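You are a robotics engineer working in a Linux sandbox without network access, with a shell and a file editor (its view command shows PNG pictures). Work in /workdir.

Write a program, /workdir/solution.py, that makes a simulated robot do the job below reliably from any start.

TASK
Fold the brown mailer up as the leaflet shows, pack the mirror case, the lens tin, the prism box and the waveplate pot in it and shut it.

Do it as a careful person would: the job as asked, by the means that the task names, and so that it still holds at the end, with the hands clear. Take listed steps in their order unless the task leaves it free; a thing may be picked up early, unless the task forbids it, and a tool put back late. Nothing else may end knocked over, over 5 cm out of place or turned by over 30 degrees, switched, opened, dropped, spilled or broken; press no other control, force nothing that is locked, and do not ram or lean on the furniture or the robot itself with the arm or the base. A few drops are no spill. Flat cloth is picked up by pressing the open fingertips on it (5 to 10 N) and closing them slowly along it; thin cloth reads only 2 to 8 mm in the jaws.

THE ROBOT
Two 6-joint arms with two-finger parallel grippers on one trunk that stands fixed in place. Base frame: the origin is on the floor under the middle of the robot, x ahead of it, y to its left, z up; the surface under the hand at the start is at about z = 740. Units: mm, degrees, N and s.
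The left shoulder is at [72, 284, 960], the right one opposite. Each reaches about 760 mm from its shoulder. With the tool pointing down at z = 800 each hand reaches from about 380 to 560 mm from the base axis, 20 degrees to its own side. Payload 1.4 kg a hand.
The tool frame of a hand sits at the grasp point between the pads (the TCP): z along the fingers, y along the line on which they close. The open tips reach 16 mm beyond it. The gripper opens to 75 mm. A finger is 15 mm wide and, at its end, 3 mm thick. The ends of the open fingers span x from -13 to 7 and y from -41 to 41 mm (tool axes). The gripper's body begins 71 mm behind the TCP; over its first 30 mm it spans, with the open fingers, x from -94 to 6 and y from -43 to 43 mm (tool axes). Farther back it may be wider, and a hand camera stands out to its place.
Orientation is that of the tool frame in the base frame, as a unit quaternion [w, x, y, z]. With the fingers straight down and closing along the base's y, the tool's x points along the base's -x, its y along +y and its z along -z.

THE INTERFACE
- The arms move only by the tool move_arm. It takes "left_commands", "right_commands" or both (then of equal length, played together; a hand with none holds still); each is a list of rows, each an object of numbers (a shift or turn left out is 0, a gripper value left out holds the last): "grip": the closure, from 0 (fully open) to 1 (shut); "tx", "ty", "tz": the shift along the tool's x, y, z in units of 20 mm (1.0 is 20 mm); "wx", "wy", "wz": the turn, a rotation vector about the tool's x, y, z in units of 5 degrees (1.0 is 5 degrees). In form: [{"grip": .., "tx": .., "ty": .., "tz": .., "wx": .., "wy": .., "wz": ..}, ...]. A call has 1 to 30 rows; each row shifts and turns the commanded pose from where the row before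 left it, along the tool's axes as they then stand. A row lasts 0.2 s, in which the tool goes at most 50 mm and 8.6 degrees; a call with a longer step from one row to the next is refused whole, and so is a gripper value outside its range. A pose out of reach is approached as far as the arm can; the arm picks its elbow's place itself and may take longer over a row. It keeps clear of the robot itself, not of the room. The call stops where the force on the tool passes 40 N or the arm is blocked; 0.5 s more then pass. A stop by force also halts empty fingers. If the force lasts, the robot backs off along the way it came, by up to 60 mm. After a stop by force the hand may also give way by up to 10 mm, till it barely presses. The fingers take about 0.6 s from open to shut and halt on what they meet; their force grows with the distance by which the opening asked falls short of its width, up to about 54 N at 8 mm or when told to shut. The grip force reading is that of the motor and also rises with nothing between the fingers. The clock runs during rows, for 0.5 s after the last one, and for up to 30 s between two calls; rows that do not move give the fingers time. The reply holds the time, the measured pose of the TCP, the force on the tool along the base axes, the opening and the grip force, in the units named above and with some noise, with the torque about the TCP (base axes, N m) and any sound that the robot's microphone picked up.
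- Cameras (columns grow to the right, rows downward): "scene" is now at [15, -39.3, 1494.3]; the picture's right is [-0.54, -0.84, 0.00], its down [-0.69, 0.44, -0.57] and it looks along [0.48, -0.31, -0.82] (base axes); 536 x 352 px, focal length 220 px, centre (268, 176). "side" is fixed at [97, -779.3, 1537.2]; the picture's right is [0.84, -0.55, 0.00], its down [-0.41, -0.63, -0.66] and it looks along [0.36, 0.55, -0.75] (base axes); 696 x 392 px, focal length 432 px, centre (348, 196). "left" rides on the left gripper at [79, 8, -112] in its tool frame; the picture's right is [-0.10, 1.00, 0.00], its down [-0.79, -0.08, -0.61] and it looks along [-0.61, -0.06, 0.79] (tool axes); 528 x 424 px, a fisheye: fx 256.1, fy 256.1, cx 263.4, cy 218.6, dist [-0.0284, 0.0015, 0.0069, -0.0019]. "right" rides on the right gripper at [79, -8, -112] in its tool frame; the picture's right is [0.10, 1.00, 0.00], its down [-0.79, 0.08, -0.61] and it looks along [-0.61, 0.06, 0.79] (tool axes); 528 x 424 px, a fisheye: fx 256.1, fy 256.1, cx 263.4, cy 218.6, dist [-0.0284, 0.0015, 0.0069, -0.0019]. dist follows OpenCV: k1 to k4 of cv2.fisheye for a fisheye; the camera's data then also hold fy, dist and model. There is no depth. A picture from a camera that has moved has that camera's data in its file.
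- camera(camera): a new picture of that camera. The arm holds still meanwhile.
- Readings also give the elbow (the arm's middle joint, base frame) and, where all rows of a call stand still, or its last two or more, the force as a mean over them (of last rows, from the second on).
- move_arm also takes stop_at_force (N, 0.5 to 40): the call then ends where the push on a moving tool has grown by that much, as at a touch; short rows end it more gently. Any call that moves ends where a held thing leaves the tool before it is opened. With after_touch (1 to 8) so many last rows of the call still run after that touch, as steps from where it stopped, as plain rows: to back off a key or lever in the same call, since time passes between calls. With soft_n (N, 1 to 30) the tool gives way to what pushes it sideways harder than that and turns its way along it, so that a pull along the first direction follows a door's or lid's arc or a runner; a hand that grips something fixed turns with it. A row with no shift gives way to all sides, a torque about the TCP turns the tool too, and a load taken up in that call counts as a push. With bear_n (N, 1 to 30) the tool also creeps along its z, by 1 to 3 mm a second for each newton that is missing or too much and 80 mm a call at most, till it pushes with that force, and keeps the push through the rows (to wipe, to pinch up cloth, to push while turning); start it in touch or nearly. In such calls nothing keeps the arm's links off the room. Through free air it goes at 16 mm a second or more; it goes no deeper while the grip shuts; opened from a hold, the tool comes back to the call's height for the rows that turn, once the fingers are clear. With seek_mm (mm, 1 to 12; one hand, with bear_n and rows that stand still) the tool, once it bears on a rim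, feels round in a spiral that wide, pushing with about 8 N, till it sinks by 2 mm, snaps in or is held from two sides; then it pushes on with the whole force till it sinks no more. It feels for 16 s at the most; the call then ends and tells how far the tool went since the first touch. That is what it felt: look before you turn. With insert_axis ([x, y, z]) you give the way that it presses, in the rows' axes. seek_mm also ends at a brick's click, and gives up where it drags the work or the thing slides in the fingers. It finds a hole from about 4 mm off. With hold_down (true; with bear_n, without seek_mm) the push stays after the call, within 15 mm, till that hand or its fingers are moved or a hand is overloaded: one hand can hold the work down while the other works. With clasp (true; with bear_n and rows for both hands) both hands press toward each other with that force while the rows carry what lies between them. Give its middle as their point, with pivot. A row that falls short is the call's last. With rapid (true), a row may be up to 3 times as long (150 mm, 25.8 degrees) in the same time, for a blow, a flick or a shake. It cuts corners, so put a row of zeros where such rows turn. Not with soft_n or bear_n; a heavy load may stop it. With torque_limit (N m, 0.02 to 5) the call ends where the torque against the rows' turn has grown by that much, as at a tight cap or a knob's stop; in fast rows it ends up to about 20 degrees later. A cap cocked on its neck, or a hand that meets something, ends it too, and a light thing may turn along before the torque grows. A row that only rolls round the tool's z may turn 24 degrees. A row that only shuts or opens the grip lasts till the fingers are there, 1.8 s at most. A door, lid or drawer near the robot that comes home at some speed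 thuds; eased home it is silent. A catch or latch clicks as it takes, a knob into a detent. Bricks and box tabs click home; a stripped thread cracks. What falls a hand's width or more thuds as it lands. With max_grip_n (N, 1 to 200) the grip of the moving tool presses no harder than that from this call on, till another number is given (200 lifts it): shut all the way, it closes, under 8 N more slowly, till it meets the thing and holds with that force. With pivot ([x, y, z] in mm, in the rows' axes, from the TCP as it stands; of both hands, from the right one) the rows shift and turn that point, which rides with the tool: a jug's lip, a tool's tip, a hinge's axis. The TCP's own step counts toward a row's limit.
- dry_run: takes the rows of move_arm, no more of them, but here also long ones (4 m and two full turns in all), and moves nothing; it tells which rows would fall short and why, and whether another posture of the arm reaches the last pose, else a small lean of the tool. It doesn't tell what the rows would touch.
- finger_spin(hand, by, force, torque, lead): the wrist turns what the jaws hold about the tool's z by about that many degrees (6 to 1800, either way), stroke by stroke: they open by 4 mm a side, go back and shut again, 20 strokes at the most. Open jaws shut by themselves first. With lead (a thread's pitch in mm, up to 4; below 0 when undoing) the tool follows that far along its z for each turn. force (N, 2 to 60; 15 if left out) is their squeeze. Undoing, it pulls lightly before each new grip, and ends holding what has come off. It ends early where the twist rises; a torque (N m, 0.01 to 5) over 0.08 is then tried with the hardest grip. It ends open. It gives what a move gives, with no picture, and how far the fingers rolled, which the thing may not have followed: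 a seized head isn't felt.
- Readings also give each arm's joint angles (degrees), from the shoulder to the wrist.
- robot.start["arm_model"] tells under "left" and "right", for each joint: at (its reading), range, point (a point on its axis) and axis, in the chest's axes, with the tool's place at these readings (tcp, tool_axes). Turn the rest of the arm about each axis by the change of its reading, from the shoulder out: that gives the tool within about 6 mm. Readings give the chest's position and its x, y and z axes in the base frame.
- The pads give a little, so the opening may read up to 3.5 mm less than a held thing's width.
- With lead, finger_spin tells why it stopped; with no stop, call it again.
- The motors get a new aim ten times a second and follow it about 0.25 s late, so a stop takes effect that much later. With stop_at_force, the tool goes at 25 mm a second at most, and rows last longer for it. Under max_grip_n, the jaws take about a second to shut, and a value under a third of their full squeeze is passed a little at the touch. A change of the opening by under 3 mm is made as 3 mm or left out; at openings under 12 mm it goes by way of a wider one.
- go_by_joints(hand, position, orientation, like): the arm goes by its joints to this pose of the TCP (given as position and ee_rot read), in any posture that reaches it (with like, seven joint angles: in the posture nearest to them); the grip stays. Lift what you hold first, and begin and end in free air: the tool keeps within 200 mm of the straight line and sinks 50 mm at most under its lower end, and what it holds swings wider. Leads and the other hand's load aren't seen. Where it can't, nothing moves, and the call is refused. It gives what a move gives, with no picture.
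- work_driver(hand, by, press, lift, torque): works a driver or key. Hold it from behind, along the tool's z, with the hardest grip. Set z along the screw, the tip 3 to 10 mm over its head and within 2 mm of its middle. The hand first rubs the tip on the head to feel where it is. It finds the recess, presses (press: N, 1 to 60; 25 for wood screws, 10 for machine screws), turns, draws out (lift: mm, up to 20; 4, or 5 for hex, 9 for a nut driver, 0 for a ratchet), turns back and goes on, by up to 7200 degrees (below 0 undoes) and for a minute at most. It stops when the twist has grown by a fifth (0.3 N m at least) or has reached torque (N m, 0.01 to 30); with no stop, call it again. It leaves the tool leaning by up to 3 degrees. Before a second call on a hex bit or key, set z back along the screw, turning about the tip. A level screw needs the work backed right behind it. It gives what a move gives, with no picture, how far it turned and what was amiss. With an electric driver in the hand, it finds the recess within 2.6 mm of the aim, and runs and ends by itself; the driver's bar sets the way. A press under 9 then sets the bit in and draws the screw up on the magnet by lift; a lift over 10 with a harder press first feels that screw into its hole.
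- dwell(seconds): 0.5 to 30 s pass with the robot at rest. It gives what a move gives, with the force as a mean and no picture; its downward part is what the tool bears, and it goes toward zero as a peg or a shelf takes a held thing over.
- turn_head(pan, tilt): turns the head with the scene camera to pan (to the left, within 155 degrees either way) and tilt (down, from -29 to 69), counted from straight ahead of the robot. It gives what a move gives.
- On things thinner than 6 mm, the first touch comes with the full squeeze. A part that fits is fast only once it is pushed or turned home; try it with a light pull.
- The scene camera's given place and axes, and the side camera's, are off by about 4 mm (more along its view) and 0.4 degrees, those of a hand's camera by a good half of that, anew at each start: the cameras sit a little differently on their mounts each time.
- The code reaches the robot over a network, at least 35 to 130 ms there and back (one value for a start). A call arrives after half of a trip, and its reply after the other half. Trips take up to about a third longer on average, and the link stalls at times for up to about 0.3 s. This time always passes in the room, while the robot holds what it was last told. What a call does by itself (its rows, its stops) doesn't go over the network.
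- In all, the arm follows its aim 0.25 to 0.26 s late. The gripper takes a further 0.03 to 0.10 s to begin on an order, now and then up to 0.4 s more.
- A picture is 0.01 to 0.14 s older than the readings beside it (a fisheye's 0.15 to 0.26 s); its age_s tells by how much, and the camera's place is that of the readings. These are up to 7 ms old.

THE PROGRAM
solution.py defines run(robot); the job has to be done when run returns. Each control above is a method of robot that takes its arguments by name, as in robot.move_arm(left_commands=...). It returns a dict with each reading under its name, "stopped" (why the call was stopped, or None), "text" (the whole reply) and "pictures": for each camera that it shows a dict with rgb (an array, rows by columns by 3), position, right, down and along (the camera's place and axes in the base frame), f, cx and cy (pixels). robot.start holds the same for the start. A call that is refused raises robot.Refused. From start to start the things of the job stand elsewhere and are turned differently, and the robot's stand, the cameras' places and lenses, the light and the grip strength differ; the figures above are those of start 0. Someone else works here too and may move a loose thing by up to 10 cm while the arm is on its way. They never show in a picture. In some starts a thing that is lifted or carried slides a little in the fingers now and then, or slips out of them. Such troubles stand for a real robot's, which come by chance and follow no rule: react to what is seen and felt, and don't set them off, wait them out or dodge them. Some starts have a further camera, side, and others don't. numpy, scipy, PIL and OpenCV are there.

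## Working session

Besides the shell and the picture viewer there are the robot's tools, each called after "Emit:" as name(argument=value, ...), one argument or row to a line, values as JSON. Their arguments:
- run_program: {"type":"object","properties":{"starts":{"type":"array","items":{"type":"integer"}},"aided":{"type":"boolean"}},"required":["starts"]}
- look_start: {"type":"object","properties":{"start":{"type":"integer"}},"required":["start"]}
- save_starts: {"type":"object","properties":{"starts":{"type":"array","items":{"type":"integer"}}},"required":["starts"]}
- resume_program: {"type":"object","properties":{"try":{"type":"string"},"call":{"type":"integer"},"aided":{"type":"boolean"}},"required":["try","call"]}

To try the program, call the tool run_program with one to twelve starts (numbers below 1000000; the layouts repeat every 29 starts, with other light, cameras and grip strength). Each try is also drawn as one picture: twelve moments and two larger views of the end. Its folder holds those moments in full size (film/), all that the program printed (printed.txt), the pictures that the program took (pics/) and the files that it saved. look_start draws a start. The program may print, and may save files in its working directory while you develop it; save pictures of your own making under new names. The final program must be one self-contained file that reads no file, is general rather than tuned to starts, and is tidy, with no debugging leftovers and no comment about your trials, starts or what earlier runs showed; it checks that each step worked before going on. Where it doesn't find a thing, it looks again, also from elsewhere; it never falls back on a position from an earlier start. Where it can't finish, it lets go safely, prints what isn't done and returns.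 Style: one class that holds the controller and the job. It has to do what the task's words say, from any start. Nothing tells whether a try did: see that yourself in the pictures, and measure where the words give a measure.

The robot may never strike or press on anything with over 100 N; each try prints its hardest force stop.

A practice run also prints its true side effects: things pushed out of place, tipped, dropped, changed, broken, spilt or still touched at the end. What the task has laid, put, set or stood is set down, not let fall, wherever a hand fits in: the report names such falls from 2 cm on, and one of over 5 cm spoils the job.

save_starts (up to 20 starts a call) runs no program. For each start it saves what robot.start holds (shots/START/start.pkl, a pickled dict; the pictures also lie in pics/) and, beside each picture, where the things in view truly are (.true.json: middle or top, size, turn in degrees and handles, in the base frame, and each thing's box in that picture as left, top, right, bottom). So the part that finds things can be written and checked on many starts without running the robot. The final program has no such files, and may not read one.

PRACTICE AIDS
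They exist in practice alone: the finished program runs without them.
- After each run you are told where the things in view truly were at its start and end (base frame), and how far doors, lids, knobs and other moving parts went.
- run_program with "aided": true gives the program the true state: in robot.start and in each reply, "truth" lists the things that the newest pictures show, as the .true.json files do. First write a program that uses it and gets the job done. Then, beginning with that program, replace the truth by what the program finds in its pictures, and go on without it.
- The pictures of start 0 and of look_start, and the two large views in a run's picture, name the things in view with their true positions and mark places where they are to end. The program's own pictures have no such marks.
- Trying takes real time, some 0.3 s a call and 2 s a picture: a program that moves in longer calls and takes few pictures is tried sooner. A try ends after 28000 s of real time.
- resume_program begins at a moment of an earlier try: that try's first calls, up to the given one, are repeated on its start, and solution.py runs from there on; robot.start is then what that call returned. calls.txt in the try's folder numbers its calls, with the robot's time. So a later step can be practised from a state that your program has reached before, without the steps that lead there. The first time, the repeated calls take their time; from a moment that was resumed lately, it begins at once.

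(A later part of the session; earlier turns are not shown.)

```bash
cd /workdir; ls; ls src dev tmp state
```

```text
__pycache__
dev
mk.sh
old
pics
runs
shots
solution.py
src
start0
state
tmp
dev:
base.py
box.py
ctl.py
devx.py
e1.py
e10.py
e11.py
e12.py
e13.py
e14.py
e15.py
e16.py
e17.py
e18.py
e19.py
e2.py
e20.py
e21.py
e22.py
e23.py
e24.py
e25.py
e26.py
e27.py
e3.py
e4.py
e5.py
e6.py
e7.py
e8.py
e9.py
fit0.py
kin.py

src:
a_head.py
b_arm.py
c_fold.py

state:
a24.pkl
a24b.pkl
a24c.pkl
a24d.pkl
a24e.pkl
b24.pkl
b24b.pkl
c24.pkl
cal_325.pkl
cal_361.pkl
cal_378.pkl
e24.pkl
f24.pkl
g24.pkl
h24.pkl
n24.pkl
s24.pkl
s7a.pkl
s7b.pkl
s7c.pkl
s7cal.pkl
t24.pkl
u24.pkl
v24.pkl
w24.pkl
x24.pkl
y24.pkl
z24.pkl

tmp:
a.png
an1.py
an2.py
an3.py
an4.py
b.png
cal.pkl
col.py
dry.py
lib.py
opt.py
t.py
```

```bash
cd /workdir; cat src/a_head.py; cat mk.sh
```

```text
"""Folds a roll-end mailer from its flat blank, packs four things in it and shuts it.

Units are mm, degrees and N. The mailer frame has its origin on the table under the middle
of the mailer's floor, +Y toward the lid, +X to the right of that and +Z up.
"""
from types import SimpleNamespace

import cv2
import numpy as np
from scipy.ndimage import gaussian_filter1d
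from scipy.optimize import least_squares
from scipy.spatial.transform import Rotation

HANDS = ('left', 'right')
SIDE = {'left': -1, 'right': 1}
OTHER = {'left': 'right', 'right': 'left'}
TABLE = 740.0
CARD = 3.0
TIP = 16.0
WORLD = np.eye(4)

JOINTS = [0, 1, 3, 4, 5, 6]                                  # the readings that are real joints
PLAY = np.array([.18, .6, .35, .38, .3, .33])                # how far friction leaves each joint behind
STIFFNESS = np.array([72., 72., 72., 9., 9., 9.]) * 1000     # N mm per radian
FLEX = .11                                                   # what the links add to the motors' give
# Errors of an arm's readings: joint zeros, tilt of its foot, sag of two joints, seat of its camera.
ERROR_MEAN = np.r_[np.zeros(8), .15, .6, np.zeros(6)]
ERROR_SPREAD = np.r_[[4.] * 6, .7, .7, .15, .2, 2.5, 2.5, 3., .3, .3, .3]

# Cut edges of the right half of the flat blank, anticlockwise.
OUTLINE = [
    [(11, -129), (104, -129)],
    [(106, -127.2), (142, -124.8), (167, -111.3), (167, -73)],
    [(180, -63.4), (238.8, -60.7), (238.8, -48)],
    [(238.8, -22), (238.8, 22)],
    [(238.8, 48), (238.8, 60.7), (180, 63.4)],
    [(167, 73), (167, 111.3), (142, 124.8), (115, 126.7)],
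    [(117, 139.3), (134.8, 158.5), (150.7, 186.7), (150.7, 233.5), (98, 252)],
    [(92.3, 262), (91.8, 300)],
    [(77, 315.6), (0, 315.6)],
]


def pose(place=(0, 0, 0), axes=np.eye(3)):
    matrix = np.eye(4)
    matrix[:3, :3], matrix[:3, 3] = axes, place
    return matrix


def turn(x=0., y=0., z=0.):
    """The rotation matrix of a rotation vector in degrees."""
    return cv2.Rodrigues(np.radians(np.array([x, y, z], float)))[0]


def turn_of(axes):
    """The rotation vector, in degrees, of a rotation matrix."""
    return np.degrees(Rotation.from_matrix(axes[:3, :3]).as_rotvec())


def shift(values):
    """The pose of three shifts and a rotation vector."""
    return pose(values[:3], turn(*values[3:]))


def flat(x, y, yaw):
    """The frame of something that lies on the table."""
    return pose((x, y, TABLE), turn(z=yaw))


def yaw_of(frame):
    return np.degrees(np.arctan2(frame[1, 0], frame[0, 0]))


def wrap(angle, period=360):
    return (angle + period / 2) % period - period / 2


def inverse(frame):
    return pose(-frame[:3, :3].T @ frame[:3, 3], frame[:3, :3].T)


def apply(frame, points):
    return np.asarray(points, float) @ frame[:3, :3].T + frame[:3, 3]


def unit(vector):
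    vector = np.asarray(vector, float)
    return vector / (np.linalg.norm(vector, axis=-1, keepdims=True) + 1e-12)


def polar(angle):
    return np.array([np.cos(np.radians(angle)), np.sin(np.radians(angle))])


def lean(heading, x=0., y=0.):
    """Tool axes: fingers down, the gripper's body toward the heading, then leant toward x and y."""
    return turn(-y, x) @ turn(z=heading) @ np.diag([-1., 1., -1.])


def aim(point, axes, force=(0, 0, 0), width=None, finger=0.):
    """A waypoint: a fingertip at a point, pushing with a force. finger is the tip's y on the tool."""
    place = np.asarray(point, float) - axes @ (0, finger, TIP)
    return SimpleNamespace(pose=pose(place, axes), force=np.asarray(force, float), width=width)


def blend(first, second, share):
    """The waypoint part of the way from one waypoint to another."""
    a, b = first.pose, second.pose
    axes = a[:3, :3] @ turn(*share * turn_of(inverse(a) @ b))
    tips = apply(a, (0, 0, TIP)) * (1 - share) + apply(b, (0, 0, TIP)) * share
    return aim(tips, axes, first.force * (1 - share) + second.force * share,
               first.width * (1 - share) + second.width * share)


def swept(hinge, axis, angle, radius, behind=0.):
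    """A point on a panel that has turned up about a hinge, or behind it, and the panel's normal there.

    axis is the level direction in which the panel points at an angle of zero.
    """
    (cos, sin), axis, up = polar(angle), np.asarray(axis, float), np.array([0, 0, 1.])
    along, normal = cos * axis + sin * up, cos * up - sin * axis
    return hinge + radius * along - behind * normal, normal, along


def camera_pose(picture):
    axes = np.array([picture['right'], picture['down'], picture['along']]).T
    return pose(picture['position'], Rotation.from_matrix(axes).as_matrix())


def project(picture, camera, points):
    """The pixels of points, which are given in the same frame as the camera's pose."""
    seen = (points - camera[:3, 3]) @ camera[:3, :3]
    if picture.get('model') == 'fisheye':
        radius = np.hypot(seen[..., 0], seen[..., 1]) + 1e-9
        angle = np.arctan2(radius, seen[..., 2])
        bent = angle * np.polyval([*picture['dist'][::-1], 1], angle ** 2)
        scale = np.where(angle < 1.4, bent / radius, 1e3)
    else:
        scale = 1 / np.maximum(seen[..., 2], 1e-3)
    focal = (picture['f'], picture.get('fy', picture['f']))
    return seen[..., :2] * scale[..., None] * focal + (picture['cx'], picture['cy'])


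def rays(picture, camera, pixels):
    """The directions in which a camera sees these pixels."""
    focal = (picture['f'], picture.get('fy', picture['f']))
    plane = (np.asarray(pixels, float) - (picture['cx'], picture['cy'])) / focal
    depth = np.ones(plane.shape[:-1])
    if picture.get('model') == 'fisheye':
        angle = bent = np.linalg.norm(plane, axis=-1) + 1e-9
        for _ in range(5):
            angle = bent / np.polyval([*picture['dist'][::-1], 1], angle ** 2)
        depth = bent / np.tan(angle)
    return unit(np.concatenate([plane, depth[..., None]], -1)) @ camera[:3, :3].T


def on_level(picture, camera, pixels, height):
    """Where the rays of these pixels meet a level plane."""
    directions = rays(picture, camera, pixels)
    return camera[:3, 3] + directions * (height - camera[2, 3]) / np.minimum(directions[..., 2:], -1e-3)


def outline_points(step=4):
    """Points on the top of the flat blank's cut edges, and the edges' outward normals."""
    points, normals = [], []
    for line in OUTLINE:
        for a, b in zip(np.array(line[:-1], float), np.array(line[1:], float)):
            length, along = np.linalg.norm(b - a), unit(b - a)
            for distance in np.linspace(3, length - 3, int((length - 6) / step) + 1):
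                points.append([*(a + distance * along), CARD])
                normals.append([along[1], -along[0], 0])
    return [np.r_[half, np.multiply(half, (-1, 1, 1))] for half in (points, normals)]

#!/bin/bash
cd /workdir; cat src/[a-y]_*.py dev/devx.py "$@" > solution.py; python3 -m py_compile solution.py; date
```

```bash
cd /workdir; cat src/b_arm.py
```

```text
class MailerPacker:
    """Drives the two arms and does the job."""

    def __init__(self, robot):
        self.robot = robot
        self.now = robot.start
        self.arms = {hand: self.new_arm(hand) for hand in HANDS}
        self.mailer = WORLD       # the mailer frame in the base frame
        self.side = 1             # -1 while waypoints are mirrored, for the mailer's other side
        self.views = []           # where the hand cameras stood over the flat blank
        self.lies = []            # the places [x, y, yaw] at which the flat blank has lain
        for hand in HANDS:
            self.resync(hand)

    # ------------------------------------------------------------------ arms

    def new_arm(self, hand):
        model = self.now['arm_model'][hand]
        chest = pose(self.now['chest position'], np.array(self.now['chest axes']).T)
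        axes = unit(np.array(model['axis'])[JOINTS] @ chest[:3, :3].T)
        cross = np.cross(np.eye(3), axes[:, None])
        tool = pose(model['tcp'], Rotation.from_matrix(np.array(model['tool_axes']).T).as_matrix())
        return SimpleNamespace(zero=np.array(model['at'])[JOINTS], limits=np.array(model['range'])[JOINTS],
                               points=apply(chest, np.array(model['point'])[JOINTS]), axes=axes,
                               cross=cross, tool=chest @ tool, errors=ERROR_MEAN.copy())

    def chain(self, hand, joints):
        """The tool's pose as the robot reads it at these joints, and the joints' points and axes."""
        arm = self.arms[hand]
        angles = np.radians(joints - arm.zero)[:, None, None]
        turns = np.eye(3) + np.sin(angles) * arm.cross + (1 - np.cos(angles)) * (arm.cross @ arm.cross)
        axes, place, points, directions = np.eye(3), np.zeros(3), np.zeros((6, 3)), np.zeros((6, 3))
        for i in range(6):
            points[i], directions[i] = axes @ arm.points[i] + place, axes @ arm.axes[i]
            axes = axes @ turns[i]
            place = points[i] - axes @ arm.points[i]
        return pose(place, axes) @ arm.tool, points, directions

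    def true_chain(self, hand, joints, errors=None):
        """The same for the true tool, which the errors of the readings put elsewhere."""
        arm = self.arms[hand]
        errors = arm.errors if errors is None else errors
        tool, points, directions = self.chain(hand, joints + errors[:6])
        lever = apply(tool, (-30, 0, -150)) - points[2:4]
        weight = .015 * (lever[:, 1] * directions[2:4, 0] - lever[:, 0] * directions[2:4, 1])
        sag = np.r_[0, 0, -errors[8:10] * weight, 0, 0]
        tool, points, directions = self.chain(hand, joints + errors[:6] + sag)
        tilt = turn(*errors[6:8])
        foot = pose(arm.points[0] - tilt @ arm.points[0], tilt)
        return foot @ tool, apply(foot, points), directions @ tilt.T

    def solve(self, hand, target, joints, chain=None):
        """The joints nearest to a pose of the tool, and by how much the fingertips miss it."""
        low, high = (self.arms[hand].limits + (1.5, -1.5)).T
        low[2] = 22
        chain = chain or self.true_chain
        for _ in range(30):
            tool, points, directions = chain(hand, joints)
            tip = apply(tool, (0, 0, TIP))
            miss = np.r_[apply(target, (0, 0, TIP)) - tip, turn_of(target[:3, :3] @ tool[:3, :3].T)]
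            slopes = np.r_[np.radians(np.cross(directions, tip - points).T), directions.T]
            free = np.ones(6)
            for _ in range(2):
                usable = slopes * free
                step = np.linalg.solve(usable.T @ usable + .005 * np.eye(6), usable.T @ miss)
                free *= ~((joints <= low) & (step < 0) | (joints >= high) & (step > 0))
            if np.abs(step).max() < .01:
                break
            joints = np.clip(joints + step * min(1, 15 / np.abs(step).max()), low, high)
        return joints, np.linalg.norm(miss)

    def posture(self, hand, target):
        """Solves for a pose of the tool from the arm's usual posture, wherever the arm is now."""
        away = apply(target, (-44, 0, -190))[:2] - self.arms[hand].points[0][:2]
        bearing = np.degrees(np.arctan2(away[1], away[0]))
        pitch = np.degrees(np.arctan2(target[:2, 2] @ unit(away), -target[2, 2]))
        rest = turn(z=-bearing) @ turn(*pitch * polar(bearing + 90)) @ target[:3, :3]
        roll = np.clip(np.degrees(np.arctan2(rest[1, 0], -rest[0, 0])), -115, 115)
        return self.solve(hand, target, np.array([SIDE[hand] * bearing, 25, 95, 55, 90, SIDE[hand] * roll]))

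    def read_tool(self, hand):
        w, x, y, z = self.now[hand + '_ee_rot']
        return pose(self.now[hand + '_position'], Rotation.from_quat([x, y, z, w]).as_matrix())

    def read_joints(self, hand):
        joints = np.array(self.now[hand + '_joint angles'])[JOINTS]
        return self.solve(hand, self.read_tool(hand), joints, self.chain)[0]

    def tool(self, hand):
        """The true pose of the tool in the base frame."""
        joints = self.read_joints(hand)
        strain = self.solve(hand, self.arms[hand].command, joints, self.chain)[0] - joints
        return self.true_chain(hand, joints - FLEX * strain)[0]

    def tip(self, hand):
        """The point between the fingertips in the mailer frame."""
        return apply(inverse(self.work()) @ self.tool(hand), (0, 0, TIP))

    def work(self):
        """The mailer frame, mirrored to the side that is being worked on."""
        return self.mailer @ np.diag([self.side, 1., 1., 1.])

    def resync(self, hand):
        """Takes where the arm has got to as its command, as the robot does after a stop."""
        arm = self.arms[hand]
        arm.command, arm.joints = self.read_tool(hand), self.read_joints(hand)
        arm.force, arm.slack, arm.width = np.zeros(3), np.zeros(6), self.now[hand + '_width']

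    def call(self, name, **arguments):
        reply = getattr(self.robot, name)(**arguments)
        if 'left_position' in reply:
            self.now = reply
        return reply

    def move(self, paths, frame=None, mm=35., degrees=6., still=0, swing=False, **options):
        """Takes hands through their waypoints together, by so many mm and degrees a row at most.

        Waypoints are in the mailer frame unless another is given. The fingertips go in straight
        lines, or with swing the joints do. Tells whether nothing stopped the move.
        """
        frame = self.work() if frame is None else frame
        mirror = np.diag([1., np.sign(np.linalg.det(frame)), 1., 1.])
        count = max(map(len, paths.values()))
        routes = {}
        for hand, path in paths.items():
            arm = self.arms[hand]
            route = [SimpleNamespace(pose=self.true_chain(hand, arm.joints)[0], force=arm.force, width=arm.width)]
            for point in path + path[-1:] * (count - len(path)):
                route.append(SimpleNamespace(pose=frame @ point.pose @ mirror, force=frame[:3, :3] @ point.force,
                                             width=route[-1].width if point.width is None else point.width))
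            routes[hand] = route
        steps = {hand: [] for hand in paths}
        joints = {hand: self.arms[hand].joints for hand in paths}
        for leg in range(count):
            legs = {hand: route[leg:leg + 2] for hand, route in routes.items()}
            ends = {hand: self.posture(hand, b.pose)[0] for hand, (a, b) in legs.items() if swing}
            sizes = [max(np.linalg.norm(b.pose[:3, 3] - a.pose[:3, 3]) / mm, np.linalg.norm(b.force - a.force) / 3,
                         np.linalg.norm(turn_of(inverse(a.pose) @ b.pose)) / degrees) for a, b in legs.values()]
            sizes += [np.abs(ends[hand] - joints[hand]).max() / degrees for hand in ends]
            rows = max(1, int(np.ceil(max(sizes) - 1e-3)))
            for hand, (a, b) in legs.items():
                first = joints[hand]
                for share in np.arange(1, rows + 1) / rows:
                    step = blend(a, b, share)
                    if swing:
                        joints[hand] = first + share * (ends[hand] - first)
                    if not swing or share == 1:
                        joints[hand], miss = self.solve(hand, step.pose, joints[hand])
                        if miss > 6:
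                            raise RuntimeError(f'the {hand} hand cannot reach {step.pose[:3, 3].round()}')
                    steps[hand].append((joints[hand], step.force, step.width))
        commands = {hand: [self.command(hand, *step) for step in route + route[-1:] * still]
                    for hand, route in steps.items()}
        return self.send(commands, **options)

    def command(self, hand, joints, force, width):
        """The pose to ask for, so that the soft arm reaches these joints and pushes with this force."""
        arm = self.arms[hand]
        before = arm.command
        tool, points, directions = self.chain(hand, joints)
        torques = (np.cross(apply(tool, (0, 0, TIP)) - points, force) * directions).sum(1)
        arm.slack = np.clip(arm.slack + (joints - arm.joints) / .05, -1, 1)
        asked = joints + arm.slack * PLAY + np.degrees(torques / STIFFNESS)
        arm.command = self.chain(hand, np.clip(asked, *(arm.limits + (.3, -.3)).T))[0]
        arm.joints, arm.force, arm.width = joints, force, width
        return before, arm.command, width

    def send(self, commands, **options):
        rows = {hand: [] for hand in commands}
        for together in zip(*commands.values()):
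            changes = [inverse(before) @ after for before, after, _ in together]
            parts = int(max(max(np.linalg.norm(change[:3, 3]) / 48, np.linalg.norm(turn_of(change)) / 8.3)
                            for change in changes)) + 1
            for hand, change, (_, _, width) in zip(commands, changes, together):
                spin = turn_of(change) / parts
                for part in range(parts):
                    values = np.r_[turn(*-part * spin) @ change[:3, 3] / parts / 20, spin / 5,
                                   np.clip(1 - width / 75, 0, 1)]
                    rows[hand].append(dict(zip(('tx', 'ty', 'tz', 'wx', 'wy', 'wz', 'grip'), values.tolist())))
        for first in range(0, len(rows[hand]), 30):
            reply = self.call('move_arm', **options,
                              **{name + '_commands': part[first:first + 30] for name, part in rows.items()})
            if reply['stopped'] or any('out of reach' in key for key in reply):
                for hand in commands:
                    self.resync(hand)
                return False
        return True

    # ------------------------------------------------------------------ the flat blank

    def look(self, hand):
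        """A picture from a hand's camera, with the camera's true pose in the base frame."""
        picture = self.call('camera', camera=hand)['pictures'][hand]
        picture['mount'] = inverse(self.read_tool(hand)) @ camera_pose(picture)
        picture['joints'] = self.read_joints(hand)
        return picture, self.tool(hand) @ picture['mount'] @ shift(self.arms[hand].errors[10:])

    @staticmethod
    def card_edges(picture, camera, points, normals, reach):
        """Searches across the expected cut edges for the step from brown card to the table."""
        image = cv2.GaussianBlur(picture['rgb'].astype(np.float32), (0, 0), .6)
        pixels = project(picture, camera, points)
        along = unit(project(picture, camera, points + np.cross((0, 0, .5), normals)) - pixels)
        across = along[:, ::-1] * (1, -1)
        across *= np.sign((across * (project(picture, camera, points + normals / 2) - pixels)).sum(1))[:, None]
        offsets = np.arange(-reach - 6, reach + 6.1, .5)
        line = pixels[:, None] + across[:, None] * offsets[:, None]
        profile = np.mean([cv2.remap(image, (line + side * along[:, None]).astype(np.float32), None,
                                     cv2.INTER_LINEAR) for side in (-1, 0, 1)], 0)
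        smooth = gaussian_filter1d(profile, 1.5, axis=1) + 5
        inside, outside = smooth[:, 4:-20], smooth[:, 20:-4]
        warmth = outside[..., 0] / outside[..., 2]
        likely = ((inside[..., 0] / inside[..., 2] > 1.22 * warmth) & (inside[..., 0] > 45)
                  & (outside.mean(-1) > .55 * inside.mean(-1)))
        fall = -gaussian_filter1d(profile, 1.5, axis=1, order=1)[:, 12:-12]
        fall = (fall[..., 0] - .7 * np.median(warmth[likely] if likely.any() else 1) * fall[..., 2]) / inside[..., 0]
        each = np.arange(len(points))
        best = np.clip(np.where(likely, fall, 0).argmax(1), 1, fall.shape[1] - 2)
        before, peak, after = (fall[each, best + i] for i in (-1, 0, 1))
        found = likely[each, best] & (peak > .02) & (peak > before) & (peak > after)
        distance = offsets[12:-12][best] + .25 * (before - after) / np.minimum(before - 2 * peak + after, -1e-9)
        return found, (pixels + across * distance[:, None])[found], across[found]

    def fit_blank(self, picture, camera, reaches=(25, 18, 10, 6, 4, 3, 3)):
        """Refines a camera's pose in the mailer frame on the flat blank's outline; counts the points that fit."""
        points, normals = outline_points()
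        for reach in reaches:
            found, edges, across = self.card_edges(picture, camera, points, normals, reach)
            for _ in range(5):
                misses = [((project(picture, camera @ shift(change), points[found]) - edges) * across).sum(1)
                          for change in np.r_[np.zeros((1, 6)), .01 * np.eye(6)]]
                slopes = (np.array(misses[1:]) - misses[0]) / .01
                weighted = slopes / (1 + (misses[0] / max(.5, reach / 6)) ** 2)
                damping = np.diag([.01] * 3 + [.1] * 3)
                camera = camera @ shift(-np.linalg.solve(weighted @ slopes.T + damping, weighted @ misses[0]))
        return camera, int((np.abs(misses[0]) < .5).sum())

    def fit_arms(self):
        """Finds the arms' errors and the blank's places that explain all views of the blank."""
        guesses = np.ravel(self.lies)

        def misses(values):
            errors, lies = dict(zip(HANDS, values[:32].reshape(2, 16))), values[32:].reshape(-1, 3)
            result = [(errors[hand] - ERROR_MEAN) / ERROR_SPREAD for hand in HANDS]
            result.append(((lies - guesses.reshape(-1, 3)) / self.lie_spread).ravel())
            for hand, lie, picture, camera in self.views:
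                seen = flat(*lies[lie]) @ camera @ inverse(picture['mount'] @ shift(errors[hand][10:]))
                change = inverse(seen) @ self.true_chain(hand, picture['joints'], errors[hand])[0]
                result.append(np.r_[change[:3, 3] / .6, turn_of(change) / .12])
            return np.concatenate(result)

        start = np.r_[self.arms['left'].errors, self.arms['right'].errors, guesses]
        fit = least_squares(misses, start, loss='soft_l1', f_scale=2.5, max_nfev=25, ftol=1e-4)
        for hand, errors in zip(HANDS, fit.x[:32].reshape(2, 16)):
            self.arms[hand].errors = errors
        self.mailer = flat(*fit.x[-3:])
        return fit

    def view_blank(self, hand):
        """Takes a view of the flat blank with a hand's camera and learns from it."""
        picture, camera = self.look(hand)
        camera, count = self.fit_blank(picture, inverse(self.mailer) @ camera)
        if count < 90:
            return False
        self.views.append((hand, len(self.lies) - 1, picture, camera))
        self.fit_arms()
        return True
```

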